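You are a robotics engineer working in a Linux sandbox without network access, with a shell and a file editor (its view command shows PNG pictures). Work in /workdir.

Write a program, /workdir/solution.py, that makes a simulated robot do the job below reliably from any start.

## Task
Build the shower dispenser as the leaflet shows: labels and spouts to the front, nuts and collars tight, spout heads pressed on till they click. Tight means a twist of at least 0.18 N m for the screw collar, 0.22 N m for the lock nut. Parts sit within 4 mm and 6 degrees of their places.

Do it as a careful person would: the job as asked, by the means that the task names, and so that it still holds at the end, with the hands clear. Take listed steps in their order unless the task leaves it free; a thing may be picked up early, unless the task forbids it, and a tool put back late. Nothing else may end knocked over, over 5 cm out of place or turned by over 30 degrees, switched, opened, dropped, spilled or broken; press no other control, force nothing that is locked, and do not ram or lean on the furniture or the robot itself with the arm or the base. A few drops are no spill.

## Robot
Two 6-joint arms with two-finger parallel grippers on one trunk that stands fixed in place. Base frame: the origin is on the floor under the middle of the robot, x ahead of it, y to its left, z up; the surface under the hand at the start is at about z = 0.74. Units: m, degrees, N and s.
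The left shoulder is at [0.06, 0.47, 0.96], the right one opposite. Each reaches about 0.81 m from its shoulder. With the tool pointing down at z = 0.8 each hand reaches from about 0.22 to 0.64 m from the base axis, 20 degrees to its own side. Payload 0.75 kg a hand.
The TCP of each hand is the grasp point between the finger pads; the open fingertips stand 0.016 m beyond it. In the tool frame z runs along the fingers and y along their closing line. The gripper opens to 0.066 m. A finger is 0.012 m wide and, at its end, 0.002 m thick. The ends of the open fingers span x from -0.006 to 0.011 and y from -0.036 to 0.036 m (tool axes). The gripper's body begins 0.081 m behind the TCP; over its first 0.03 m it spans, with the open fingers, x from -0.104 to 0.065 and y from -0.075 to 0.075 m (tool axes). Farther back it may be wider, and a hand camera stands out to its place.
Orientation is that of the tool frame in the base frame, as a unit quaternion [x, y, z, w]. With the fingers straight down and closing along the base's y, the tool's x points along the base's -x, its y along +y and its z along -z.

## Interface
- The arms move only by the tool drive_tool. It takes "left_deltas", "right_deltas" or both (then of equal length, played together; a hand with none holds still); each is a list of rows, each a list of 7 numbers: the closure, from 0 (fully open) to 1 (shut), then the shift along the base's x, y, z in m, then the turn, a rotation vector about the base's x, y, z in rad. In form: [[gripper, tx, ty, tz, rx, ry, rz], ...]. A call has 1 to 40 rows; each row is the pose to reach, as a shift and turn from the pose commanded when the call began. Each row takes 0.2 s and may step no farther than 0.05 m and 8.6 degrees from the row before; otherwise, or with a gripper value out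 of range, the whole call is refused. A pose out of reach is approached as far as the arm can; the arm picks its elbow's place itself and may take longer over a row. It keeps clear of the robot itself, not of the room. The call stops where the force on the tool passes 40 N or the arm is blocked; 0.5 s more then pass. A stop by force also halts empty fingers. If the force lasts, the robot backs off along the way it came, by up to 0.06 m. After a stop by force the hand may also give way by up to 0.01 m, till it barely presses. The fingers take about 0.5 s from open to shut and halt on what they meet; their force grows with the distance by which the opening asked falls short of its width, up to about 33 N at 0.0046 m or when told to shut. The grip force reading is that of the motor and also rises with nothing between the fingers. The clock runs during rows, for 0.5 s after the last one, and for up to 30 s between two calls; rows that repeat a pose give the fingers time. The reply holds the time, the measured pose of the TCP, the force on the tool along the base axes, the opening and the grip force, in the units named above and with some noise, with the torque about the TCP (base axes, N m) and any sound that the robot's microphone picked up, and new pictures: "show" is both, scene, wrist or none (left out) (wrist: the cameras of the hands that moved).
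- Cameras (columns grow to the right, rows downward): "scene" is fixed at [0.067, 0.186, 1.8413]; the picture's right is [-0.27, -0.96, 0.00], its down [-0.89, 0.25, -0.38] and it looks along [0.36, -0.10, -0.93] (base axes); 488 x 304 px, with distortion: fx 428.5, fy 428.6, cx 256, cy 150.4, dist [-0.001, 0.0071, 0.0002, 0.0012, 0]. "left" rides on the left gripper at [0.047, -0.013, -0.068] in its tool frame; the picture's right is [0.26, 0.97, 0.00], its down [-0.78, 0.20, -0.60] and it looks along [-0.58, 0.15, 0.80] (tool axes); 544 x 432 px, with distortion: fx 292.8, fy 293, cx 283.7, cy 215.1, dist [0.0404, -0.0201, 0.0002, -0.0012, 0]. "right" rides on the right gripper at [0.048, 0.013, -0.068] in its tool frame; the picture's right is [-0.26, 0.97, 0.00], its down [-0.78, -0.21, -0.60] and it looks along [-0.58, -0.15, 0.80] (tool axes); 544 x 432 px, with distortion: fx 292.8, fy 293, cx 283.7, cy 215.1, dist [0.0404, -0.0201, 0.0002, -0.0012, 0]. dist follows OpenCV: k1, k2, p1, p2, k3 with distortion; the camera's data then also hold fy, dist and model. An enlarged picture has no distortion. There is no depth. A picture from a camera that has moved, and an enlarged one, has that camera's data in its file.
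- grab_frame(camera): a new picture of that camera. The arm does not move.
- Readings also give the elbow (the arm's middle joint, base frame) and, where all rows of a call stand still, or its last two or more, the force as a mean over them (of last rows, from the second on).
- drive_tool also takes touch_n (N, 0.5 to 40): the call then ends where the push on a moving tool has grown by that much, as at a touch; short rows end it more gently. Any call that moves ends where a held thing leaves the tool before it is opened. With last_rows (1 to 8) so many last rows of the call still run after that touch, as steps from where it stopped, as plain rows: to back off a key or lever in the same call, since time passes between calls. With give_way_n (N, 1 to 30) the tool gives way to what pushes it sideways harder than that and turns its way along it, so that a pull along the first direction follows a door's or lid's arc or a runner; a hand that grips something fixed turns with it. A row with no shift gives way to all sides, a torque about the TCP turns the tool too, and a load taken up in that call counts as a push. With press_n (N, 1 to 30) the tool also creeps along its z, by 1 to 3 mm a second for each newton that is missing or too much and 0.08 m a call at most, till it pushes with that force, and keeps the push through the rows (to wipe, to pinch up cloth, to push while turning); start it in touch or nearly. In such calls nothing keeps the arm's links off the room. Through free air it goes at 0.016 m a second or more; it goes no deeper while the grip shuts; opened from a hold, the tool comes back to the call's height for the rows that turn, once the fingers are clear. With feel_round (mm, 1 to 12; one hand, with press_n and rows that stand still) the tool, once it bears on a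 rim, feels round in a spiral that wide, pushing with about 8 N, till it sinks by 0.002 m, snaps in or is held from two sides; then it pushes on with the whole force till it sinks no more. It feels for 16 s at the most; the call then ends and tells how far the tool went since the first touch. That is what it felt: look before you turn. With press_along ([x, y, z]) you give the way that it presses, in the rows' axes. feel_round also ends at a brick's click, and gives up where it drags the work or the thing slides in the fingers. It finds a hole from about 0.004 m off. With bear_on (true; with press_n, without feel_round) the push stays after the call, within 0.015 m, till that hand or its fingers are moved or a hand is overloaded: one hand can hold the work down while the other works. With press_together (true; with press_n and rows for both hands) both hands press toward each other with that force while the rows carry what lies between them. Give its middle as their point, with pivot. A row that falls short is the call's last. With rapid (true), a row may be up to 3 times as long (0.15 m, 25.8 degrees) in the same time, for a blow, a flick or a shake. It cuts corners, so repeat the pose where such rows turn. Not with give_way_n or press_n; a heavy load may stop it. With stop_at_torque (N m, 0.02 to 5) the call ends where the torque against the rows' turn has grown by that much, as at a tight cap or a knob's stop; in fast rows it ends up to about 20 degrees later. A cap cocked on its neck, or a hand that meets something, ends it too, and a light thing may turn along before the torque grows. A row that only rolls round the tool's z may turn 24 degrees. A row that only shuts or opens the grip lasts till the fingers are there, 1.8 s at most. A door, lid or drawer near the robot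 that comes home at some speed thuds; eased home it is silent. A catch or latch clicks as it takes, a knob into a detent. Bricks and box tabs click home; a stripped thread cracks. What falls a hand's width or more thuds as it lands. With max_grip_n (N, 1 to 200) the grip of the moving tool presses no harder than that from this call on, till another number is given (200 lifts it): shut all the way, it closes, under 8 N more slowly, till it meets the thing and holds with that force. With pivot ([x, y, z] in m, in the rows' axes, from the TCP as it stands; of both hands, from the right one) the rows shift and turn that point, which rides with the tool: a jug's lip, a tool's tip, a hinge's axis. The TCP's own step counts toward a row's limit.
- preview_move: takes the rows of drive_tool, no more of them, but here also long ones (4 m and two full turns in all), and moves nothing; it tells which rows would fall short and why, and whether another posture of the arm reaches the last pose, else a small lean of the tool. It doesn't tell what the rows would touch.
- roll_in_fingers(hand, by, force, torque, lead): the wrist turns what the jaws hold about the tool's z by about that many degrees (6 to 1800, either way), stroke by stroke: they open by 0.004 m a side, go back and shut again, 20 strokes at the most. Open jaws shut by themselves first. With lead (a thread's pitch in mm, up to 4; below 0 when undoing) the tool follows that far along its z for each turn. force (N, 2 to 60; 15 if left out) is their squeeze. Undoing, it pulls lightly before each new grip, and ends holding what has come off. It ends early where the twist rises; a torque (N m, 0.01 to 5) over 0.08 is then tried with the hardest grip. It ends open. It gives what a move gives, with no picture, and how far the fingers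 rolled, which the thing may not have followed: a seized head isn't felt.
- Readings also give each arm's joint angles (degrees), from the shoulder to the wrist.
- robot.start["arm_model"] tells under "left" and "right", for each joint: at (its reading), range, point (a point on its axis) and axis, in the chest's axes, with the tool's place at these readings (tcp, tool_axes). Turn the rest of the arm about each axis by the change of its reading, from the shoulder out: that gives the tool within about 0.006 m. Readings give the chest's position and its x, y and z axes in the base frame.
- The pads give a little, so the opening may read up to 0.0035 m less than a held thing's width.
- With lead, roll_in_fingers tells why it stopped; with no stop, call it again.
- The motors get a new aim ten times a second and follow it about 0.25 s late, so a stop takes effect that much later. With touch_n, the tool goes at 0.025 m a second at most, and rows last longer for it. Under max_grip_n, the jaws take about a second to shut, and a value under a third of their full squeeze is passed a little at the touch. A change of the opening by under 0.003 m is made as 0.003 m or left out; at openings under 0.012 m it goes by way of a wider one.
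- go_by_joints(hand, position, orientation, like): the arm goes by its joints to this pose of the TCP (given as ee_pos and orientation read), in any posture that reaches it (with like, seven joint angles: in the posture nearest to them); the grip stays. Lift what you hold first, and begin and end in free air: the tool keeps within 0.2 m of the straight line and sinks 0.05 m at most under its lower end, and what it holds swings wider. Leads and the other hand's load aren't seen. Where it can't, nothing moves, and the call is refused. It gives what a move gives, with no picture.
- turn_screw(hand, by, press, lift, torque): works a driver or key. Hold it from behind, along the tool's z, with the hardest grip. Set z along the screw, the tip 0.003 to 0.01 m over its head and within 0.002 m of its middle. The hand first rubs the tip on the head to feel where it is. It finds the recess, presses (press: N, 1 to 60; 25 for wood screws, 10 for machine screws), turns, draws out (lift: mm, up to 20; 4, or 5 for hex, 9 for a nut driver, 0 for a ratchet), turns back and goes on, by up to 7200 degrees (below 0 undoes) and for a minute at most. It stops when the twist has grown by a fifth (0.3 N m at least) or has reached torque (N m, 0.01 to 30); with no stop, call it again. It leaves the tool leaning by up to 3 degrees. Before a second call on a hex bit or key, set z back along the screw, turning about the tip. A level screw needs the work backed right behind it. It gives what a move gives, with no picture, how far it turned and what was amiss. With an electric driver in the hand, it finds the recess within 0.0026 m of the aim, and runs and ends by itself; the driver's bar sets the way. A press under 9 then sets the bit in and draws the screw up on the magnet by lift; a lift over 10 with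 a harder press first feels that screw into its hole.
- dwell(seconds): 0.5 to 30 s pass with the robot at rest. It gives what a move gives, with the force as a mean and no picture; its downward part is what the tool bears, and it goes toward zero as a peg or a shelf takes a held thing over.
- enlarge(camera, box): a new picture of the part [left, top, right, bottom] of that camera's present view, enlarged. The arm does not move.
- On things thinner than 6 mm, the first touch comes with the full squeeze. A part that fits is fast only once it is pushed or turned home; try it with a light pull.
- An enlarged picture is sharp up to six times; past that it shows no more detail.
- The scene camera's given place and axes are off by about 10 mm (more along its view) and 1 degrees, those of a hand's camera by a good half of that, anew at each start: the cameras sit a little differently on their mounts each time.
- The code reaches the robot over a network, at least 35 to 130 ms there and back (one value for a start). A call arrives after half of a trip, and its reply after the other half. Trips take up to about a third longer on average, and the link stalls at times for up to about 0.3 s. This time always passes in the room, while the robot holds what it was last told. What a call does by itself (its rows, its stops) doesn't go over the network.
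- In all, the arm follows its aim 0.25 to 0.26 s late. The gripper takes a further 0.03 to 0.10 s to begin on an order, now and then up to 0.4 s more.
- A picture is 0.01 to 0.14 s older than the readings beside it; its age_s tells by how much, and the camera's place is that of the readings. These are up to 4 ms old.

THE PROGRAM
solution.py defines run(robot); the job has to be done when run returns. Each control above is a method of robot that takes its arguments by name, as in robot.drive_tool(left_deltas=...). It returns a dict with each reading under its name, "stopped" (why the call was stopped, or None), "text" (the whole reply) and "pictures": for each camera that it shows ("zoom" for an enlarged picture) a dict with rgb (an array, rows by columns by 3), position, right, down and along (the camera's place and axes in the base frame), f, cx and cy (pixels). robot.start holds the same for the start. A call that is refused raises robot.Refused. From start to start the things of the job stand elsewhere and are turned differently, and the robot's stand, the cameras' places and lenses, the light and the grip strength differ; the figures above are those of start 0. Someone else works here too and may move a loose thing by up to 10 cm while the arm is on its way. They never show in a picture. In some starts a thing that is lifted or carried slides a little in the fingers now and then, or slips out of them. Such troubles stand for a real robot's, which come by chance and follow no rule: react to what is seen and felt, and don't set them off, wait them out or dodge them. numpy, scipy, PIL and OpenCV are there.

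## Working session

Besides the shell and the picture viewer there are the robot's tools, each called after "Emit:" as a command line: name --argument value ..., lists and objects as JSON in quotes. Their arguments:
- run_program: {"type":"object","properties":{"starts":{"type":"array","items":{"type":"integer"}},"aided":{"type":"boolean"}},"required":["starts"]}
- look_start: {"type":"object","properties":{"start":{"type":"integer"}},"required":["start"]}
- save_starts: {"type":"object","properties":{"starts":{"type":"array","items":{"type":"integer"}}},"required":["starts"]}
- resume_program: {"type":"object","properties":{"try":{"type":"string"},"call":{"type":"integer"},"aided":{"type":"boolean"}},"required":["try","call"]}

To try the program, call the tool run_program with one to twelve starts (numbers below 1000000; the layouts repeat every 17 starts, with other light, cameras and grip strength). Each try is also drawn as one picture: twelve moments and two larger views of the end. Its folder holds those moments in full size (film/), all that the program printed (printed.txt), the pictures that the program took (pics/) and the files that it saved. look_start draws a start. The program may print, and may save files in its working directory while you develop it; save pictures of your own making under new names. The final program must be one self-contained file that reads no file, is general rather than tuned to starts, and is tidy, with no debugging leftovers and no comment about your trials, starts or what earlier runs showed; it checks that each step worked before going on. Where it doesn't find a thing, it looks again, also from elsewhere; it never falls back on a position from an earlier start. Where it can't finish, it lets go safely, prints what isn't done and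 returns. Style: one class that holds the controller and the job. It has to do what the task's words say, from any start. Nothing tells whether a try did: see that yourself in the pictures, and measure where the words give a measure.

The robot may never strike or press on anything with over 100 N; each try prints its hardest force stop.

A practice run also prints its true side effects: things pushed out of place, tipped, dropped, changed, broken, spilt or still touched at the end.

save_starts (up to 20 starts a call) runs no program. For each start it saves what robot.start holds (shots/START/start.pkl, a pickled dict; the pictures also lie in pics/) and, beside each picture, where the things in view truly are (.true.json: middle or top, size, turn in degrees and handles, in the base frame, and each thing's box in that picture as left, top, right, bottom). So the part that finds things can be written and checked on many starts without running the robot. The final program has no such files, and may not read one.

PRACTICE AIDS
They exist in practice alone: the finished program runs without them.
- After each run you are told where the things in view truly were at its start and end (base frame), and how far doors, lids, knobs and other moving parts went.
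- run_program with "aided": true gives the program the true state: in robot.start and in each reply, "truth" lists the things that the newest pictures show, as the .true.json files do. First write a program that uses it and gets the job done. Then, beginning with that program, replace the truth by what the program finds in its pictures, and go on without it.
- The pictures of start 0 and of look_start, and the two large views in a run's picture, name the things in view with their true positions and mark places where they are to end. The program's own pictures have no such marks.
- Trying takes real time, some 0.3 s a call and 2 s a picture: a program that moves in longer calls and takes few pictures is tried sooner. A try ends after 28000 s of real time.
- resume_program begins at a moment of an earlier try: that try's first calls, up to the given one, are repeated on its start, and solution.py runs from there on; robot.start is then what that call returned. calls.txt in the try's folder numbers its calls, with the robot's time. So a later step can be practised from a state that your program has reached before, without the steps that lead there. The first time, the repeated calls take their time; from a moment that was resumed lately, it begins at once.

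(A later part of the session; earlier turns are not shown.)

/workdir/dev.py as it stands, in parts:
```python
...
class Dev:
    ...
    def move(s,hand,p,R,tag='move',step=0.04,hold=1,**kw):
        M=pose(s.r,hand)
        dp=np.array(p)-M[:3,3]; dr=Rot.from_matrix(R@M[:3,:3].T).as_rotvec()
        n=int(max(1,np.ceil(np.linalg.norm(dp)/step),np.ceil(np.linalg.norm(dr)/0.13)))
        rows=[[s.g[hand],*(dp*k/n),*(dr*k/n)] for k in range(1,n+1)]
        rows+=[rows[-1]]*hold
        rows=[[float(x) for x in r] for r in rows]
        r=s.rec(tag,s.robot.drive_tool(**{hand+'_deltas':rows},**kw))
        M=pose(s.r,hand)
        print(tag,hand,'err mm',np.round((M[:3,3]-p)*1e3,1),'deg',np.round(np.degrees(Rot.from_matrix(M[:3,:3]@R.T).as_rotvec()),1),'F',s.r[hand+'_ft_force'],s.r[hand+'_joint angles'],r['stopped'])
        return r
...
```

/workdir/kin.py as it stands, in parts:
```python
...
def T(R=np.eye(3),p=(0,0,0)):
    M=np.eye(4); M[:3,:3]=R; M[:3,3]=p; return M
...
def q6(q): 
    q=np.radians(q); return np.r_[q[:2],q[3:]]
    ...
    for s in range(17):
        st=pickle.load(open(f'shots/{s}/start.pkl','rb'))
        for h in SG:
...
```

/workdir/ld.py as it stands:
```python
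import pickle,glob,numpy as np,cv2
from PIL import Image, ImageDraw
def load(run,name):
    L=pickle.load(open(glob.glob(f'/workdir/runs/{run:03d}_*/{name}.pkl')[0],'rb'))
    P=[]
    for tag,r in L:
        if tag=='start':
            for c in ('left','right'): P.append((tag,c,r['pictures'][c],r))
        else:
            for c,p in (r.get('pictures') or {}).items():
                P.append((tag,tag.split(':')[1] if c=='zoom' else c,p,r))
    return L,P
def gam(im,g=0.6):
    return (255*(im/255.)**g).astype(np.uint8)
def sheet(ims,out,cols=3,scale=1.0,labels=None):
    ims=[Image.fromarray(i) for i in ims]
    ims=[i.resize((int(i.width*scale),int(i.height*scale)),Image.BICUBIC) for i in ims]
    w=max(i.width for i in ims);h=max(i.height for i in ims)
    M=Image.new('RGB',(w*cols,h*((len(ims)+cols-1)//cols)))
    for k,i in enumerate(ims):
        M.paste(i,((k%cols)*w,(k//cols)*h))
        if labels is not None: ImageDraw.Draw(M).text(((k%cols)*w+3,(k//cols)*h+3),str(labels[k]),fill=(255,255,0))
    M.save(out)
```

View /workdir/v/a.png

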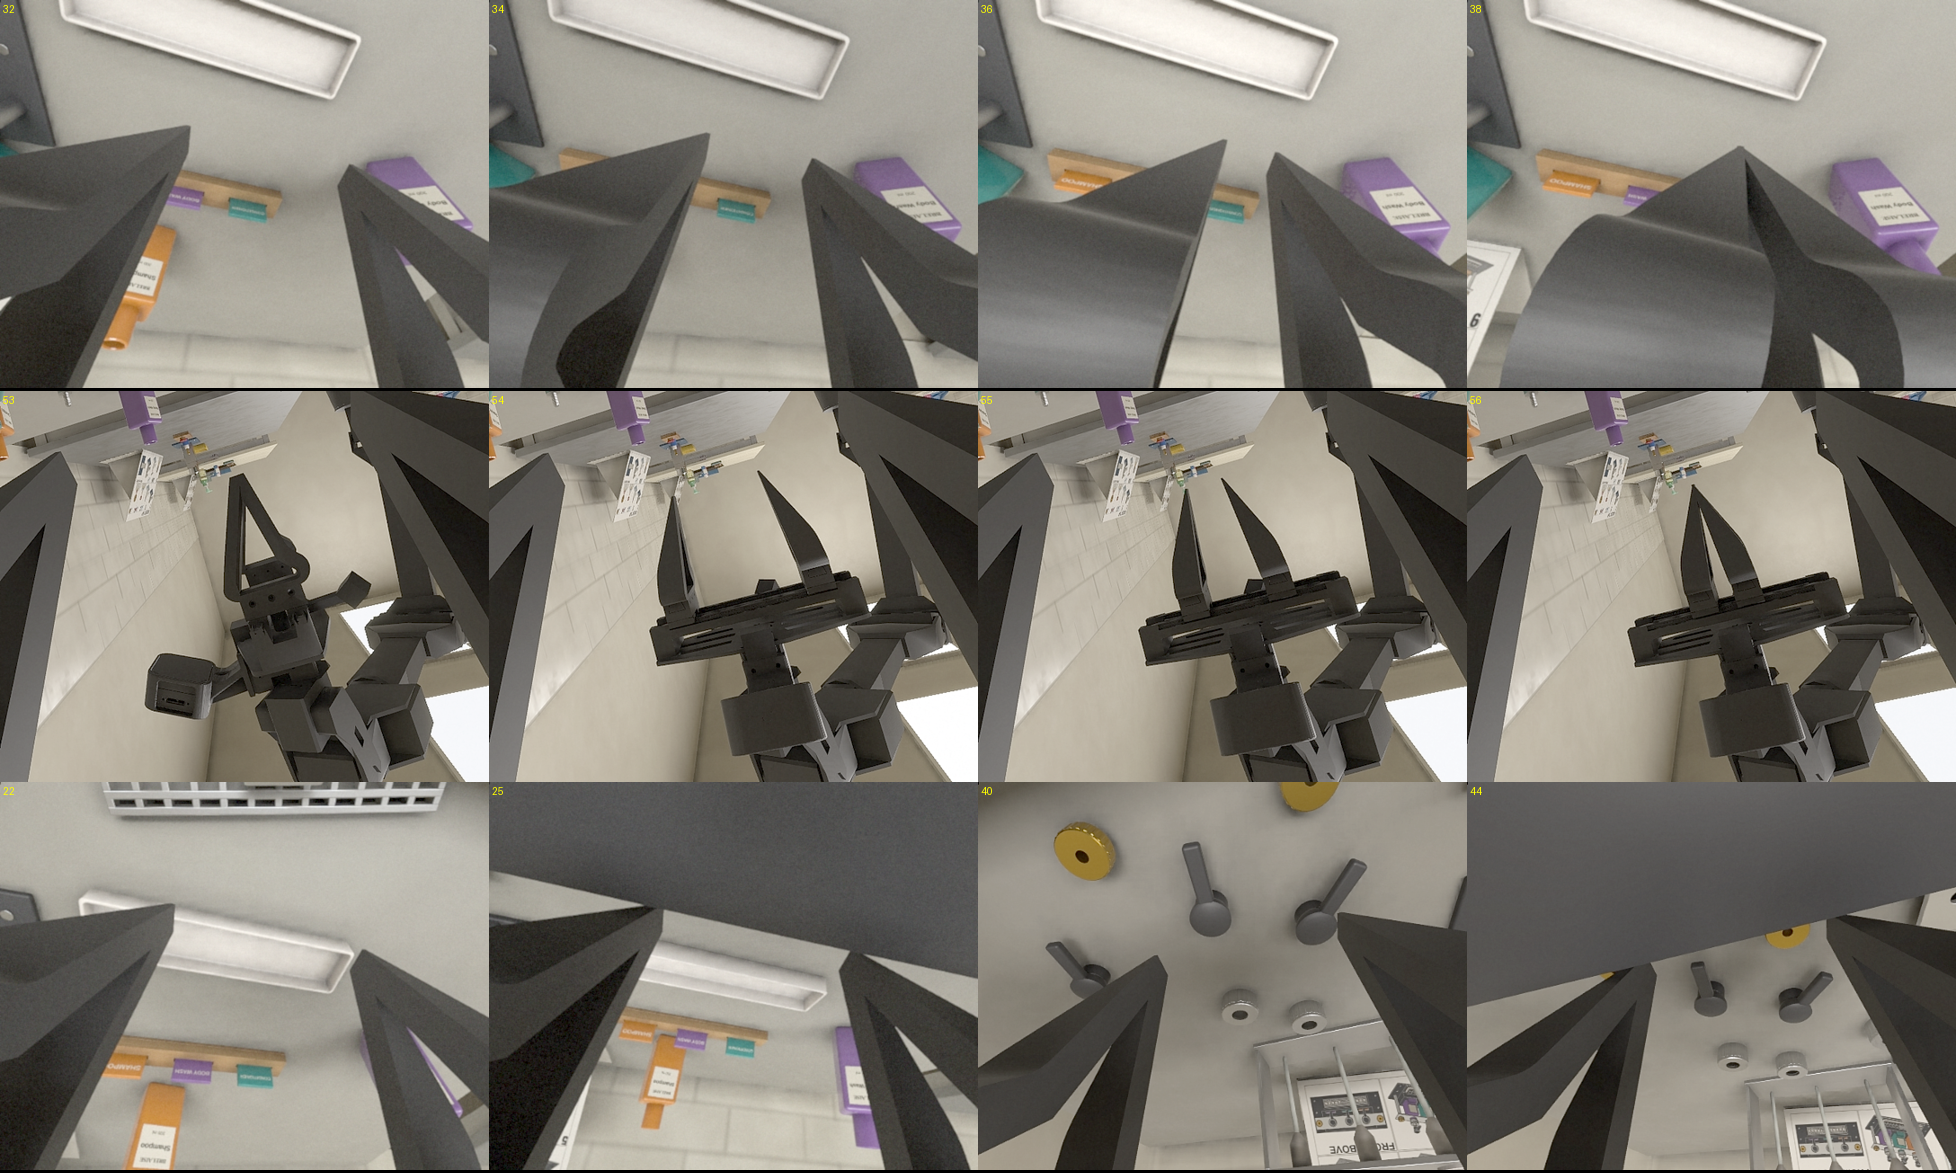

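```bash
mkdir -p /workdir/src; cd /workdir; cat > src/a_geo.py <<'EOF'
"""Build the shower dispenser of the leaflet with two soft arms and their hand cameras."""

import itertools

import cv2
import numpy as np
from scipy.optimize import least_squares
from scipy.spatial.transform import Rotation

MM = 1e-3
DEG = np.pi / 180
UP = np.array([0.0, 0.0, 1.0])
TABLE = 0.74
HANDS = ("left", "right")


# ---------------------------------------------------------------- rigid motions

def turn(vector):
    return cv2.Rodrigues(np.asarray(vector, float))[0]


def turn_y(angle):
    c, s = np.cos(angle), np.sin(angle)
    return np.array([[c, 0, s], [0, 1, 0], [-s, 0, c]])


def turn_z(angle):
    c, s = np.cos(angle), np.sin(angle)
    return np.array([[c, -s, 0], [s, c, 0], [0, 0, 1]])


def rotvec(matrix):
    return Rotation.from_matrix(matrix[:3, :3]).as_rotvec()


def frame(place=(0, 0, 0), axes=None):
    pose = np.eye(4)
    pose[:3, 3] = place
    if axes is not None:
        pose[:3, :3] = axes
    return pose


def flat(x, y, yaw=0.0, z=TABLE):
    return frame((x, y, z), turn_z(yaw))


def inverse(pose):
    return frame(-pose[:3, :3].T @ pose[:3, 3], pose[:3, :3].T)


def apply(pose, points):
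    return np.asarray(points) @ pose[:3, :3].T + pose[:3, 3]


def nudge(six):
    """The small motion of a shift and a rotation vector."""
    return frame(six[:3], turn(six[3:]))


def gap(first, second):
    """The motion from one pose to another, in the first one's axes."""
    step = inverse(first) @ second
    return np.r_[step[:3, 3], rotvec(step)]


def shifted(pose, shift):
    return frame(pose[:3, 3] + shift, pose[:3, :3])


def yaw_of(pose):
    return np.arctan2(pose[1, 0], pose[0, 0])


def tilt_of(pose):
    return np.arccos(np.clip(pose[2, 2], -1, 1))


def wrap(angle, period=2 * np.pi):
    return (angle + period / 2) % period - period / 2


def unit(vectors):
    return vectors / (np.linalg.norm(vectors, axis=-1, keepdims=True) + 1e-12)


def norm(vector):
    return float(np.linalg.norm(vector))
EOF
cat > src/b_shape.py <<'EOF'
# ---------------------------------------------------------------- shapes

class Shape:
    """The edges that a body shows and the solids that hide edges; built in millimetres."""

    def __init__(self, spacing):
        self.spacing = spacing
        self.points, self.ways = np.zeros((0, 3)), np.zeros((0, 3))
        self.flanks, self.boxes, self.rods = [], [], []

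    def add(self, points, ways):
        self.points = np.r_[self.points, points * MM]
        self.ways = np.r_[self.ways, unit(ways) * self.spacing * MM]

    def steps(self, length):
        count = max(1, round(length / self.spacing))
        return (np.arange(count)[:, None] + 0.5) / count

    def line(self, start, end):
        start, run = np.array(start, float), np.subtract(end, start)
        steps = self.steps(norm(run))
        self.add(start + steps * run, np.ones_like(steps) * run)

    def rect(self, x0, x1, y0, y1, z, corner=0.0):
        for x in (x0, x1):
            self.line((x, y0 + corner, z), (x, y1 - corner, z))
        for y in (y0, y1):
            self.line((x0 + corner, y, z), (x1 - corner, y, z))

    def ring(self, radius, z, x=0.0, y=0.0):
        count = max(8, round(2 * np.pi * radius / self.spacing))
        angle = np.arange(count) * 2 * np.pi / count
        c, s = np.cos(angle), np.sin(angle)
        self.add(np.c_[x + radius * c, y + radius * s, z + 0 * c], np.c_[-s, c, 0 * c])

    def flank(self, radius, z0, z1, x=0.0, y=0.0):
        """The two outlines of an upright cylinder; where they lie depends on the eye."""
        heights = z0 + self.steps(z1 - z0)[:, 0] * (z1 - z0)
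        self.flanks.append((np.array([x, y]) * MM, radius * MM, heights * MM))

    def box(self, x0, x1, y0, y1, z0, z1):
        self.boxes.append(np.array([[x0, y0, z0], [x1, y1, z1]]) * MM)

    def rod(self, radius, z0, z1, x=0.0, y=0.0):
        self.rods.append(np.array([x, y, radius, z0, z1]) * MM)

    def drum(self, radius, z0, z1, x=0.0, y=0.0, foot=True):
        self.ring(radius, z1, x, y)
        if foot:
            self.ring(radius, z0, x, y)
        self.flank(radius, z0, z1, x, y)
        self.rod(radius, z0, z1, x, y)

    def edges(self, eye):
        points, ways = [self.points], [self.ways]
        for middle, radius, heights in self.flanks:
            out = eye[:2] - middle
            spread = np.arccos(min(1.0, radius / max(norm(out), 1e-6)))
            for angle in np.arctan2(out[1], out[0]) + np.array([-spread, spread]):
                spot = middle + radius * np.array([np.cos(angle), np.sin(angle)])
                points.append(np.c_[np.tile(spot, (len(heights), 1)), heights])
                ways.append(np.tile(UP * self.spacing * MM, (len(heights), 1)))
        return np.concatenate(points), np.concatenate(ways)

    def hides(self, points, eye, grow=-0.3 * MM):
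        """Which points the solids hide from the eye."""
        rays = eye - points
        rays[np.abs(rays) < 1e-9] = 1e-9
        hidden = np.zeros(len(points), bool)
        for low, high in self.boxes:
            a, b = (low - grow - points) / rays, (high + grow - points) / rays
            enter, leave = np.minimum(a, b).max(1), np.maximum(a, b).min(1)
            hidden |= (enter < leave) & (leave > 0) & (enter < 1)
        square = (rays[:, :2] ** 2).sum(1)
        for x, y, radius, z0, z1 in self.rods:
            off = points[:, :2] - (x, y)
            nearest = -(off * rays[:, :2]).sum(1) / square
            half = nearest ** 2 - ((off ** 2).sum(1) - (radius + grow) ** 2) / square
            root = np.sqrt(np.maximum(half, 0))
            a, b = (z0 - grow - points[:, 2]) / rays[:, 2], (z1 + grow - points[:, 2]) / rays[:, 2]
            enter = np.maximum(nearest - root, np.minimum(a, b))
            leave = np.minimum(nearest + root, np.maximum(a, b))
            hidden |= (half > 0) & (enter < leave) & (leave > 0) & (enter < 1)
        return hidden
EOF
cat > m1.py <<'EOF'
exec(open('/workdir/src/a_geo.py').read()); exec(open('/workdir/src/b_shape.py').read())
from ld import *
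L,P=load(4,'e2')
def ray(u,v):
    t=3+(u>=761)+2*(v>=609); p=P[t][2]
    x=(u%761+.5)/1.4-.5; y=(v%609+.5)/1.4-.5
    return np.array([(x-p['cx'])/p['f'],(y-p['cy'])/p['f'],1])
print([(P[t][2]['f'],P[t][2]['cx'],P[t][2]['cy']) for t in (3,4,5,6)])
px=[(170,164),(385,224),(182,361),(473,248),(661,300),(631,465),(741,323),(905,368),(854,518),(701,482)]
h=25.2
ob=[(-h,-70-h),(-h,-70+h),(h,-70-h),(-h,-h),(-h,h),(h,h),(-h,70-h),(-h,70+h),(h,70+h),(h,70-h)]
ob=np.c_[ob,np.zeros(len(ob))]
im=np.array([ray(*q)[:2] for q in px])
ok,rv,tv=cv2.solvePnP(ob,im,np.eye(3),None,flags=cv2.SOLVEPNP_ITERATIVE)
C=inverse(frame(tv.ravel(),turn(rv.ravel())))
print(C[:3,3], (cv2.projectPoints(ob,rv,tv,np.eye(3),None)[0][:,0]-im).std()*585)
p=P[3][2]; N=frame(p['position']*1000,np.c_[p['right'],p['down'],p['along']])
B=N@inverse(C); print(B[:3,3],np.degrees(rotvec(B)))
def bp(u,v,z):
    d=C[:3,:3]@ray(u,v); return np.round((C[:3,3]+d*(z-C[2,3])/d[2]),1)
for n,q,z in [('slot',(178,75),0),('slot',(371,159),0),('slot',(496,170),0),('slot',(660,243),0),('slot',(771,252),0),('slot',(912,317),0),('blk',(100,28),0),('blk',(975,293),0),('blk',(882,549),0),('blk',(133,380),0),('seam',(108,116),0)]: print(n,bp(*q,z))
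for n,q in [('floor',(235,335)),('floor',(847,485)),('plate',(1160,98)),('plate',(970,543)),('plate',(42,327)),('screw',(59,23)),('screw',(1089,142)),('screw',(1020,314)),('rec',(1001,68)),('rec',(941,248)),('rec',(194,18)),('rim',(1035,57)),('rim',(959,277)),('post',(962,440))]: print(n,[tuple(map(float,bp(*q,z))) for z in (-20,-25,-30)])
for n,q in [('sh',(1067,595)),('top',(1082,620))]: print(n,[tuple(map(float,bp(*q,z))) for z in (70,75,80,85,90)])
EOF
python3 m1.py
```

```text
[(597.5, 567.1, 432.6), (593.7, 23.6, 431.3), (597.7, 567.1, -1.0), (594.0, 23.6, 0.3)]
[-85.51423709  27.09357866 234.07827836] 2.065056671009337
[424.62551665  24.79410937 786.0298662 ] [-3.170445    6.07176597 -1.08959368]
slot [-44.7 -90.9   0. ]
slot [-38.9 -49.5   0. ]
slot [-44.6 -20.8   0. ]
slot [-39.   20.9   0. ]
slot [-44.7  49.1   0. ]
slot [-38.9  91.5   0. ]
blk [ -49.4 -105.9   -0. ]
blk [-49.7 106.1   0. ]
blk [ 33.6 108.6   0. ]
blk [  33.4 -108.9    0. ]
seam [ -31.7 -106.6    0. ]
floor [(22.2, -91.9, -20.0), (24.3, -94.3, -25.0), (26.4, -96.6, -30.0)]
floor [(23.1, 95.5, -20.0), (25.2, 96.8, -25.0), (27.4, 98.2, -30.0)]
plate [(-106.8, 141.3, -20.0), (-107.2, 143.6, -25.0), (-107.7, 145.8, -30.0)]
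plate [(33.6, 145.6, -20.0), (36.0, 147.9, -25.0), (38.3, 150.2, -30.0)]
plate [(33.6, -142.3, -20.0), (36.0, -145.7, -25.0), (38.3, -149.0, -30.0)]
screw [(-44.7, -126.1, -20.0), (-43.9, -129.1, -25.0), (-43.1, -132.1, -30.0)]
screw [(-92.1, 127.5, -20.0), (-92.2, 129.5, -25.0), (-92.3, 131.4, -30.0)]
screw [(-44.6, 128.7, -20.0), (-43.8, 130.7, -25.0), (-43.0, 132.7, -30.0)]
rec [(-100.9, 96.8, -20.0), (-101.2, 98.2, -25.0), (-101.5, 99.5, -30.0)]
rec [(-55.6, 98.1, -20.0), (-55.0, 99.5, -25.0), (-54.4, 100.9, -30.0)]
rec [(-54.6, -96.3, -20.0), (-53.9, -98.7, -25.0), (-53.3, -101.1, -30.0)]
rim [(-105.6, 104.4, -20.0), (-106.0, 105.9, -25.0), (-106.4, 107.5, -30.0)]
rim [(-49.5, 106.4, -20.0), (-48.8, 107.9, -25.0), (-48.1, 109.5, -30.0)]
post [(-2.1, 127.4, -20.0), (-0.4, 129.3, -25.0), (1.2, 131.3, -30.0)]
sh [(-1.0, 132.7, 70.0), (-3.5, 129.5, 75.0), (-6.1, 126.3, 80.0), (-8.7, 123.0, 85.0), (-11.3, 119.8, 90.0)]
top [(3.4, 139.1, 70.0), (0.7, 135.6, 75.0), (-2.0, 132.2, 80.0), (-4.7, 128.8, 85.0), (-7.5, 125.4, 90.0)]
```

```bash
cd /workdir; cat >> ld.py <<'EOF'
def undist(p):
    if 'dist' not in p: return p['rgb']
    K=np.array([[p['f'],0,p['cx']],[0,p['fy'],p['cy']],[0,0,1]])
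    m=cv2.initUndistortRectifyMap(K,np.array(p['dist'],float),None,K,p['rgb'].shape[1::-1],cv2.CV_32FC1)
    return cv2.remap(p['rgb'],*m,cv2.INTER_CUBIC,borderMode=cv2.BORDER_REPLICATE)
EOF
python3 - <<'EOF'
from ld import *
L,P=load(4,'e2')
I=[31,34,35,37]
print([P[i][3]['left_gripper_width'] for i in I])
sheet([gam(undist(P[i][2]),0.5) for i in I],'v/a.png',2,1.5,I)
EOF
```

```text
[0.0661, 0.036, 0.0261, 0.0061]
```

View /workdir/v/a.png

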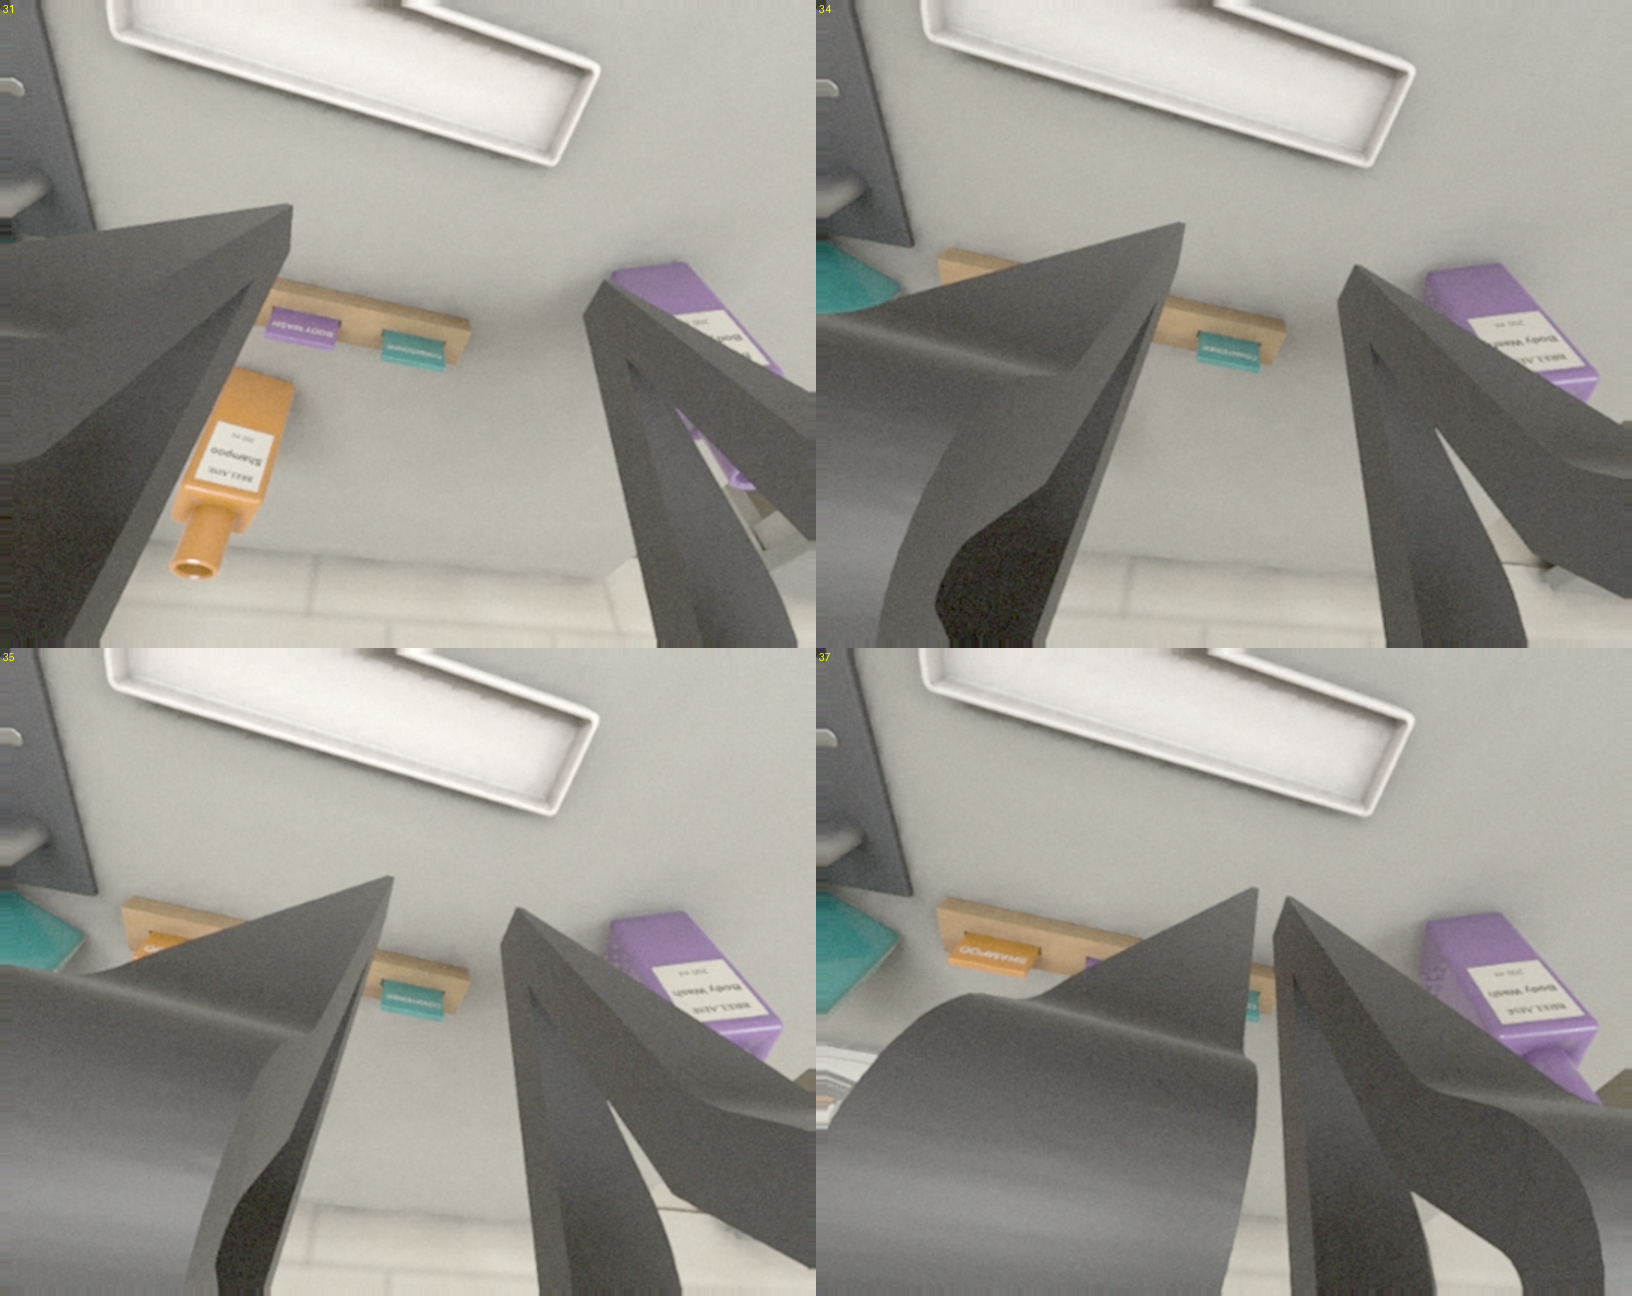

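```bash
cd /workdir; cat > m2.py <<'EOF'
exec(open('/workdir/src/a_geo.py').read())
from ld import *
from kin import pose
L,P=load(4,'e2')
p=P[31][2]; X=inverse(pose(P[31][3],'left'))@frame(p['position'],np.c_[p['right'],p['down'],p['along']])
X[:3,3]*=1000
# params: near tip inner A, far tip B, inner bend C, outer bend D, far edge end E, outer tip A2
pts=[(66.1,-1,'A',293,206),(66.1,-1,'B',290,250),(66.1,1,'A',605,280),(66.1,1,'B',584,316),
(36,-1,'A',369,223),(36,-1,'B',361,266),(36,-1,'C',257,371),(36,1,'A',541,265),(36,1,'B',522,301),(36,1,'C',759,462),(36,-1,'D',84,290),
(26.1,-1,'A',394,229),(26.1,-1,'D',120,321),(26.1,-1,'C',313,384),(26.1,1,'A',518,259),(26.1,1,'B',501,297),(26.1,1,'C',705,452),
(6.1,-1,'A',442,240),(6.1,-1,'D',224,349),(6.1,-1,'C',429,404),(6.1,1,'A',471,248),(6.1,1,'B',457,286),(6.1,1,'C',614,437),(6.1,1,'D',784,455)]
lines=[(66.1,-1,'BE',100,640),(66.1,1,'BE',657,640),(36,-1,'BE',230,640),(36,1,'BE',570,640),(26.1,-1,'BE',270,640),(26.1,1,'BE',538,640),(6.1,1,'BE',475,640)]
def un(x):
    G=dict(A=x[0:3],B=x[3:6],C=x[6:9],D=x[9:12],E=np.r_[x[12:14],-50])
    return G,X@nudge(np.r_[x[14:17],x[17:20]*DEG])
def pr(G,C,w,s,n):
    q=G[n]; c=apply(inverse(C),[q[0],s*(q[1]+w/2),q[2]]); return np.array([283.7+292.8*c[0]/c[2],215.1+293*c[1]/c[2]])
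def res(x):
    G,C=un(x); r=[]
    for w,s,n,u,v in pts: r+=list((pr(G,C,w,s,n)-((np.array([u,v])+.5)/1.5-.5))*(0.3 if n in 'CD' else 1))
    for w,s,n,u,v in lines:
        a,b=pr(G,C,w,s,n[0]),pr(G,C,w,s,n[1]); d=unit(b-a); q=(np.array([u,v])+.5)/1.5-.5-a; r.append(d[0]*q[1]-d[1]*q[0])
    return np.r_[r,x[14:17]/3,x[17:20]/0.3]
x0=np.r_[6,0,16,-6,0,16,25,4,-25,25,20,-25,-6,6,np.zeros(6)]
s=least_squares(res,x0); G,C=un(s.x)
print({k:np.round(v,1) for k,v in G.items()},np.round(s.x[14:],2),np.round(s.fun,1)); print(np.round(C[:3,3]-X[:3,3],1))
EOF
python3 m2.py
```

```text
{'A': array([ 9. ,  0.4, 14.2]), 'B': array([-0.9,  0.2, 14.2]), 'C': array([ 19.3,   6.1, -41.3]), 'D': array([ 20.7,  22.3, -39.6]), 'E': array([-25.2,   6.6, -50. ])} [-3.52 -0.75 -0.55  0.   -0.11  0.12] [ 0.4 -0.7  0.4 -0.4 -0.4  0.  -0.6 -0.3  0.6  0.3  0.8 -0.3 -0.3  0.1
 -0.5 -0.3  0.   0.5 -1.3  0.  -6.7  2.9  0.1  0.2 -0.4 -0.7  0.5 -0.3
  0.3  0.2  0.3  0.   0.8  0.5 -0.1  0.5  4.5 -1.4  0.1 -0.2  1.6  0.3
  1.1  0.9  0.5  0.1 -4.2 -2.8 -0.3 -0.6  0.2 -0.4  0.3  0.8  0.3 -1.2
 -0.2 -0.2  0.  -0.4  0.4]
[-0.  -3.6 -0. ]
```

```bash
cd /workdir; cat > src/c_view.py <<'EOF'
# ---------------------------------------------------------------- pictures and edge fitting

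class View:
    """One picture of a hand camera, with the readings taken beside it."""

    def __init__(self, picture, hand, joints, opening):
        self.hand, self.joints, self.opening = hand, joints, opening
        self.rgb = picture["rgb"].astype(np.float32)
        self.focal = np.array([picture["f"], picture.get("fy", picture["f"])])
        self.middle = np.array([picture["cx"], picture["cy"]])
        self.lens = np.array(picture.get("dist", np.zeros(5)), float)
        self.size = np.array(self.rgb.shape[1::-1])
        self.free = np.ones(self.rgb.shape[:2], np.uint8)
        self.camera = None
        self.blurred = {}

    def project(self, points):
        """Pixels of points given in the camera's frame."""
        xy = np.clip(points[..., :2] / np.maximum(points[..., 2:], 1e-4), -1.6, 1.6)
        k1, k2, p1, p2 = self.lens[:4]
        x, y = xy[..., 0], xy[..., 1]
        r2 = np.minimum(x * x + y * y, 1.8)
        scale = 1 + k1 * r2 + k2 * r2 * r2
        bent = np.stack([x * scale + 2 * p1 * x * y + p2 * (r2 + 2 * x * x),
                         y * scale + 2 * p2 * x * y + p1 * (r2 + 2 * y * y)], -1)
        return bent * self.focal + self.middle

    def pixels(self, points):
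        return self.project(apply(inverse(self.camera), points))

    def rays(self, pixels):
        """Directions in the base frame along which the pixels look."""
        pixels = np.asarray(pixels, float)
        rays = np.concatenate([(pixels - self.middle) / self.focal, np.ones_like(pixels[..., :1])], -1)
        for _ in range(3):
            rays[..., :2] += (pixels - self.project(rays)) / self.focal
        return rays @ self.camera[:3, :3].T

    def on_level(self, pixels, height):
        rays, eye = self.rays(pixels), self.camera[:3, 3]
        return eye + rays * ((height - eye[2]) / np.minimum(rays[..., 2:], -1e-3))

    def shows(self, pixels, margin=3):
        inside = ((pixels >= margin) & (pixels < self.size - 1 - margin)).all(-1)
        at = np.clip(pixels, 0, self.size - 1).astype(int)
        return inside & (self.free[at[..., 1], at[..., 0]] > 0)

    def colours(self, pixels, blur=0.7):
        if blur not in self.blurred:
            self.blurred[blur] = cv2.GaussianBlur(self.rgb, (0, 0), blur)
        rows = pixels.reshape(-1, pixels.shape[-2], 2).astype(np.float32)
        found = cv2.remap(self.blurred[blur], rows, None, cv2.INTER_LINEAR, borderMode=cv2.BORDER_REPLICATE)
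        return found.reshape(*pixels.shape[:-1], 3)

    def edge_peaks(self, pixels, ways, normals, reach):
        """Where edges cross each normal within reach: offsets in pixels and strengths from 0 to 1."""
        step = 1.0 if reach > 10 else 0.5
        across = np.arange(-reach - 3, reach + 3.1, step)
        length = np.clip(np.linalg.norm(ways, axis=1), 2, 14)[:, None, None, None]
        along = np.linspace(-0.5, 0.5, 7)[None, :, None, None] * length * unit(ways)[:, None, None]
        centres = pixels[:, None] + across[None, :, None] * normals[:, None]
        band = self.colours(centres[:, None] + along).mean(1)
        span = round(1 / step)
        slope = np.zeros_like(band)
        slope[:, span:-span] = band[:, 2 * span:] - band[:, :-2 * span]
        grey = slope.mean(2)
        size = np.sqrt(grey ** 2 + 0.7 * (slope - grey[..., None]).var(2))
        level = cv2.blur(band.mean(2), (8 * span + 1, 1))
        contrast = size / (1.5 + 0.035 * level)
        left, here, right = size[:, :-2], size[:, 1:-1], size[:, 2:]
        peak = (here >= left) & (here > right) & self.shows(centres[:, 1:-1], 1)
        strength = np.where(peak, contrast[:, 1:-1] ** 2 / (1 + contrast[:, 1:-1] ** 2), 0)
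        strength *= 0.7 + 0.3 * np.tanh(contrast[:, 1:-1] / 5)
        offset = across[1:-1] + step * np.clip(0.5 * (left - right) / (left - 2 * here + right - 1e-6), -0.5, 0.5)
        best = np.argsort(-strength, 1)[:, :3 + reach // 5]
        return np.take_along_axis(offset, best, 1), np.take_along_axis(strength, best, 1)


class Fit:
    """What an edge fit found: the values, their information matrix and the share of edges seen."""

    def __init__(self, values, information=None, share=0.0, count=0):
        self.values, self.information, self.share, self.count = values, information, share, count


def gather_edges(sights, values, covariance, least_reach):
    """Edge peaks beside every visible model edge, and how the edges move with the values.

    A sight is a view with a function that takes the values and gives the visible edge points and
    their directions in the model's frame, and one that gives the model's pose in the camera.
    """
    slopes, offsets, strengths = [], [], []
    tiny = 1e-5
    for view, edges, place in sights:
        points, ways = edges(values)
        pose = place(values)
        local = apply(pose, points)
        pixels = view.project(local)
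        keep = view.shows(pixels) & (local[:, 2] > 0.015)
        if keep.sum() < 3:
            continue
        points, ways, pixels = points[keep], ways[keep], pixels[keep]
        runs = view.project(apply(pose, points + ways / 2)) - view.project(apply(pose, points - ways / 2))
        normals = unit(runs[:, ::-1] * (1, -1))
        slope = np.stack([((view.project(apply(place(values + tiny * way), points)) - pixels) * normals).sum(1)
                          for way in np.eye(len(values))], 1) / tiny
        spread = np.sqrt(np.einsum("ij,jk,ik->i", slope, covariance, slope))
        reach = int(np.clip(2.8 * np.percentile(spread, 90), least_reach, 70))
        offset, strength = view.edge_peaks(pixels, runs, normals, reach)
        pad = ((0, 0), (0, 17 - offset.shape[1]))
        slopes.append(slope)
        offsets.append(np.pad(offset, pad))
        strengths.append(np.pad(strength, pad))
    if not slopes:
        return None
    offsets, strengths = np.concatenate(offsets), np.concatenate(strengths)
    used = max(1, int((strengths > 0).any(0).sum()))
    return np.concatenate(slopes), offsets[:, :used].astype(np.float32), strengths[:, :used].astype(np.float32)


def settle(slopes, offsets, strengths, steps, pull, prior, width):
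    """Move each guess to the edge peaks within about width pixels; gives the guesses and their scores."""
    for _ in range(3):
        miss = offsets[None] - (steps @ slopes.T).astype(np.float32)[..., None]
        vote = strengths[None] / (1 + (miss / width) ** 2) ** 2
        best = vote.argmax(2)[..., None]
        vote, miss = np.take_along_axis(vote, best, 2)[..., 0], np.take_along_axis(miss, best, 2)[..., 0]
        weight = vote / (2 * width ** 2)
        information = (slopes.T[None] * weight[:, None]) @ slopes
        push = (weight * miss) @ slopes - (steps - pull) @ prior
        steps = steps + np.linalg.solve(information + prior, push[..., None])[..., 0]
    scores = vote.sum(1) - 0.5 * np.einsum("ij,jk,ik->i", steps - pull, prior, steps - pull)
    return steps, scores, information, vote


def fit_edges(sights, covariance, guesses=60):
    """The values, zero beforehand with this covariance, that lay the model's edges on the pictures'."""
    covariance = np.asarray(covariance, float)
    if covariance.ndim == 1:
        covariance = np.diag(covariance ** 2)
    prior, size = np.linalg.inv(covariance), len(covariance)
    values = np.zeros(size)
    found = gather_edges(sights, values, covariance, 5)
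    if found is None:
        return Fit(values, prior * 0)
    few = [part[::max(1, len(part) // 250)] for part in found]
    spread = np.sqrt(np.einsum("ij,jk,ik->i", few[0], covariance, few[0])).mean()
    steps = np.random.default_rng(0).multivariate_normal(values, 1.3 * covariance, guesses)
    steps[0] = 0
    width = np.clip(spread / 3, 1.5, 6)
    for share in (1, 0.6, 0.35):
        steps, scores, _, _ = settle(*few, steps, values, prior, max(1.5, share * width))
        steps = steps[np.argsort(-scores)[:max(1, len(steps) // 3)]]
    values = steps[0]
    for width in (2.0, 1.0):
        found = gather_edges(sights, values, covariance * 0, 6)
        if found is None:
            return Fit(values, prior * 0)
        step, _, information, vote = settle(*found, np.zeros((1, size)), -values, prior, width)
        values = values + step[0]
    return Fit(values, information[0], float(vote.mean()), vote.shape[1])
EOF
cat > lib0.py <<'EOF'
for _f in ('a_geo','b_shape','c_view'): exec(compile(open(f'/workdir/src/{_f}.py').read(),_f,'exec'))
from ld import *
import kin
def mkview(P,i):
    t,h,p,r=P[i]
    v=View(p,h,kin.q6(r[h+'_joint angles']),r[h+'_gripper_width'])
    v.camera=frame(p['position'],np.c_[p['right'],p['down'],p['along']])
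    v.tool=kin.pose(r,h)
    return v
def draw(v,pts,scale=1.5,g=0.6,col=(255,0,0),im=None):
    if im is None: im=cv2.resize(gam(v.rgb,g),None,fx=scale,fy=scale,interpolation=cv2.INTER_CUBIC)
    for u in pts:
        if abs(u).max()<5000: cv2.circle(im,tuple(np.round(((u+.5)*scale-.5)*16).astype(int)),14,col,-1,cv2.LINE_AA,4)
    return im
def freefit(views,build,place,g0,gsig,n_pose,psig,iters=6,verbose=True,reach0=6,groups=None,occ=None):
    """joint fit of geometry g (build(g)->Shape, same sample count) and per-group pose values; place(v,pose values)->model in camera"""
    groups=groups or list(range(len(views))); ng=max(groups)+1
    g=np.array(g0,float); ps=np.zeros((ng,n_pose)) if not isinstance(psig,tuple) else psig[1].copy()
    psig=psig[0] if isinstance(psig,tuple) else psig
    k=len(g)
    for it in range(iters):
        wid=max(0.8,3*0.7**it)
        H=np.zeros((k+ng*n_pose,)*2); b=np.zeros(len(H)); S=build(g); Sd=[build(g+1e-3*e) for e in np.eye(k)]; sh=[]
        for v,gi in zip(views,groups):
            M=place(v,ps[gi]); eye=inverse(M)[:3,3]
            pts,ways=S.edges(eye); px=v.project(apply(M,pts))
            keep=v.shows(px)&~S.hides(pts,eye)
            if occ: keep&=~occ(v,apply(M,pts))
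            if keep.sum()<3: sh.append(0); continue
            runs=(v.project(apply(M,pts+ways/2))-v.project(apply(M,pts-ways/2)))[keep]; n=unit(runs[:,::-1]*(1,-1)); px=px[keep]
            J=np.zeros((len(px),len(H)))
            for j in range(k):
                q=Sd[j].edges(eye)[0]
                if len(q)==len(pts): J[:,j]=((v.project(apply(M,q[keep]))-px)*n).sum(1)/1e-3
            for j in range(n_pose):
                J[:,k+gi*n_pose+j]=((v.project(apply(place(v,ps[gi]+1e-5*np.eye(n_pose)[j]),pts[keep]))-px)*n).sum(1)/1e-5
            off,st=v.edge_peaks(px,runs,n,reach0)
            vote=st/(1+(off/wid)**2)**2; bi=vote.argmax(1); vote=vote[np.arange(len(bi)),bi]; off=off[np.arange(len(bi)),bi]
            H+=(J.T*vote)@J; b+=(vote*off)@J; sh.append(vote.mean())
        pr=1/np.r_[gsig,np.tile(psig,ng)]**2
        d=np.linalg.solve(H+np.diag(pr),b-pr*np.r_[g-g0,ps.ravel()])
        g+=d[:k]; ps+=d[k:].reshape(ng,n_pose)
    if verbose: print('share',np.round(sh,2))
    return g,ps,np.sqrt(np.diag(np.linalg.inv(H+np.diag(pr))))[:k]
EOF
cat > m3.py <<'EOF'
exec(open('/workdir/lib0.py').read())
import time
L,P=load(4,'e2')
views=[mkview(P,i) for i in (31,32,33,34,35,36,37)]; groups=[0]*7
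for s in range(17):
    st=pickle.load(open(f'shots/{s}/start.pkl','rb'))
    for h in HANDS:
        views.append(mkview([('s',h,st['pictures'][h],st)],0)); groups.append(groups[-1]+1)
for v in views: v.mount=inverse(v.tool)@v.camera
# g: A(x,y,z) B(x,y) E(x,y) outer line start (x,y), outer line end (x,y)
def fingers(g,w):
    S=Shape(1.2)
    def ln(a,b,n):
        a,b=np.array(a,float),np.array(b,float); t=(np.arange(n)[:,None]+.5)/n; S.add(a+t*(b-a),np.ones_like(t)*(b-a))
    for s in (-1,1):
        f=lambda x,y,z:(x,s*(y+w/2),z)
        ln(f(g[0]-1,g[1],g[2]),f(g[3]+1,g[1],g[2]),8)
        ln(f(g[3],g[4],g[2]),f(g[5],g[6],-40),30)
        ln(f(g[7],g[8],g[2]),f(g[9],g[10],-30),30)
    return S
g0=np.array([9,.3,14.2,-.9,.2,-21.4,5.6,9,1.3,18.5,18.5])
ps=np.zeros((max(groups)+1,6))
def place(v,p): return inverse(v.mount@nudge(p))
for rnd in range(3):
    t0=time.time()
    for gi in range(len(ps)):
        vs=[v for v,k in zip(views,groups) if k==gi]
        f=fit_edges([(v,lambda p,v=v:fingers(g0,v.opening*1e3).edges(None),lambda p,v=v:place(v,p)) for v in vs],[.005]*3+[.5*DEG]*3)
        ps[gi]=f.values
    print(time.time()-t0)
    # geometry step, openings handled by per-view shapes
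    class Multi:
        def __init__(s,g): s.g=g
        def edges(s,eye): return fingers(s.g,cur[0]).edges(None)
        def hides(s,p,e): return np.zeros(len(p),bool)
    cur=[0]
    def pl(v,p): cur[0]=v.opening*1e3; return place(v,p)
    g0,ps,sd=freefit(views,Multi,pl,g0,np.ones(len(g0))*10,6,(np.array([.005]*3+[.5*DEG]*3),ps),groups=groups,verbose=rnd==2)
    print(np.round(g0,2),np.round(sd,2))
D=np.array([gap(views[groups.index(k)].mount,views[groups.index(k)].mount@nudge(ps[k])) for k in range(len(ps))])
Mt=np.array([(views[groups.index(k)].mount@nudge(ps[k]))[:3,3] for k in range(len(ps))])*1e3
for k in range(len(ps)): print(np.round(Mt[k],1),np.round(views[groups.index(k)].mount[:3,3]*1e3,1),np.round(ps[k,3:]/DEG,2))
ims=[draw(v,v.project(apply(place(v,ps[k]),fingers(g0,v.opening*1e3).edges(None)[0])),1.0) for v,k in list(zip(views,groups))[:36:4]]
sheet(ims,'v/a.png',3)
EOF
python3 m3.py
```

```text
0.881481409072876
[  9.    -0.13  16.43  -0.23  -0.24 -20.21   5.15   9.5    1.56  19.03
  20.69] [10.    0.06  0.86  0.85  0.07  0.89  0.11  0.85  0.21  0.85  0.4 ]
0.6589598655700684
[  9.    -0.12  17.03  -0.13  -0.25 -20.23   5.17   9.62   1.53  19.27
  20.95] [10.    0.06  0.86  0.85  0.07  0.89  0.11  0.85  0.21  0.85  0.4 ]
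0.7201428413391113
share [0.72 0.84 0.84 0.68 0.43 0.36 0.35 0.9  0.94 0.77 0.95 0.81 0.96 0.69
 0.81 0.87 0.86 0.34 0.8  0.91 0.79 0.81 0.46 0.75 0.64 0.84 0.8  0.55
 0.85 0.89 0.9  0.78 0.77 0.85 0.89 0.83 0.92 0.41 0.81 0.8  0.87]
[  9.    -0.13  17.28  -0.17  -0.24 -20.35   5.19   9.58   1.53  19.28
  21.07] [10.    0.06  0.86  0.85  0.07  0.89  0.11  0.85  0.21  0.85  0.4 ]
[ 48.2 -15.4 -63.8] [ 47.  -13.1 -68.2] [-0.58 -0.74  0.18]
[ 48.4 -16.  -63.8] [ 46.9 -13.4 -68.2] [-0.79 -0.42  0.07]
[ 54.    8.6 -67.3] [ 47.7  12.9 -67.5] [-0.16  0.02 -0.26]
[ 47.  -10.9 -72.2] [ 48.2 -13.8 -68.4] [ 0.32 -0.14 -0.42]
[ 48.4  14.7 -72.9] [ 47.2  13.  -67.5] [ 0.04 -0.51 -0.14]
[ 50.4 -14.7 -74.1] [ 48.9 -12.6 -68. ] [-0.19  0.17 -0.45]
[ 51.8  11.6 -65.4] [ 47.1  12.7 -67.2] [ 0.27 -0.23 -0.15]
[ 40.9 -12.7 -58.4] [ 47.5 -11.5 -68.3] [-0.03 -0.06  0.09]
[ 51.4  11.  -68. ] [ 47.7  12.  -67.6] [-0.25  0.54  0.36]
[ 41.9  -9.1 -62.7] [ 48.4 -11.7 -68.2] [-0.28  0.03  0.23]
[ 45.2  14.5 -72.5] [ 47.2  12.4 -67.6] [ 0.18 -0.36 -0.17]
[ 42.9 -13.  -71.5] [ 47.1 -13.9 -68.3] [ 0.06 -0.18  0.01]
[ 48.9  16.2 -58.4] [ 47.4  12.8 -67.6] [ 0.09 -0.69 -0.09]
[ 47.1 -17.  -62.9] [ 46.5 -12.8 -68.5] [-0.22 -0.42 -0.53]
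[ 46.8  14.4 -71.2] [ 47.9  12.9 -67.3] [-0.13 -0.25  0.01]
[ 53.3  -8.  -64.6] [ 46.9 -11.2 -68.2] [0.01 0.28 0.32]
[ 45.3  17.8 -69.9] [ 47.6  12.1 -67.2] [-0.05  0.31  0.16]
[ 46.3 -11.7 -63.7] [ 46.4 -12.4 -68.3] [ 0.01 -0.43  0.16]
[ 51.3  12.5 -70.7] [ 47.8  12.6 -67.3] [-0.21  0.85 -0.9 ]
[ 51.2 -17.5 -72. ] [ 48.7 -12.3 -68.1] [ 0.09  0.33 -0.28]
[ 46.4  12.2 -67.4] [ 47.2  12.4 -67.4] [-0.07 -0.08  0.46]
[ 42.8  -9.3 -66.7] [ 47.2 -10.9 -68.3] [-0.05  0.13  0.14]
[ 40.6  16.3 -64.9] [ 47.9  12.3 -67.3] [0.03 0.36 0.21]
[ 46.9  -9.  -74. ] [ 49.2 -12.6 -68. ] [ 0.01 -0.01  0.27]
[ 53.   13.9 -70.7] [ 47.3  12.6 -67.1] [-0.09  0.02  0.6 ]
[ 44.1  -8.  -63.2] [ 48.8 -12.1 -68.3] [-0.11  0.1   0.04]
[ 54.9  12.  -71.8] [ 47.4  12.5 -67.2] [ 0.64 -0.53 -0.2 ]
[ 44.2 -10.9 -66.8] [ 46.2 -12.4 -68.2] [-0.05  0.2  -0.18]
[ 45.3  13.1 -65. ] [ 47.9  12.6 -67.3] [ 0.8   0.03 -0.29]
[ 50.7 -13.3 -69.1] [ 47.  -11.8 -68. ] [-0.04  0.57 -0.19]
[ 43.7  14.3 -65.2] [ 47.7  12.4 -67.6] [ 0.14 -0.35  0.06]
[ 41.7  -7.7 -70.1] [ 47.4 -10.9 -68.2] [ 0.53 -0.03 -0.11]
[ 52.5  11.9 -71.9] [ 47.4  12.1 -67.5] [ 0.07 -0.49  0.36]
[ 50.  -14.3 -71.1] [ 46.8 -13.8 -68.4] [ 0.01 -0.17  0.33]
[ 49.4  12.  -67.9] [ 47.6  12.9 -67.3] [-0.08 -0.01  0.48]
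```

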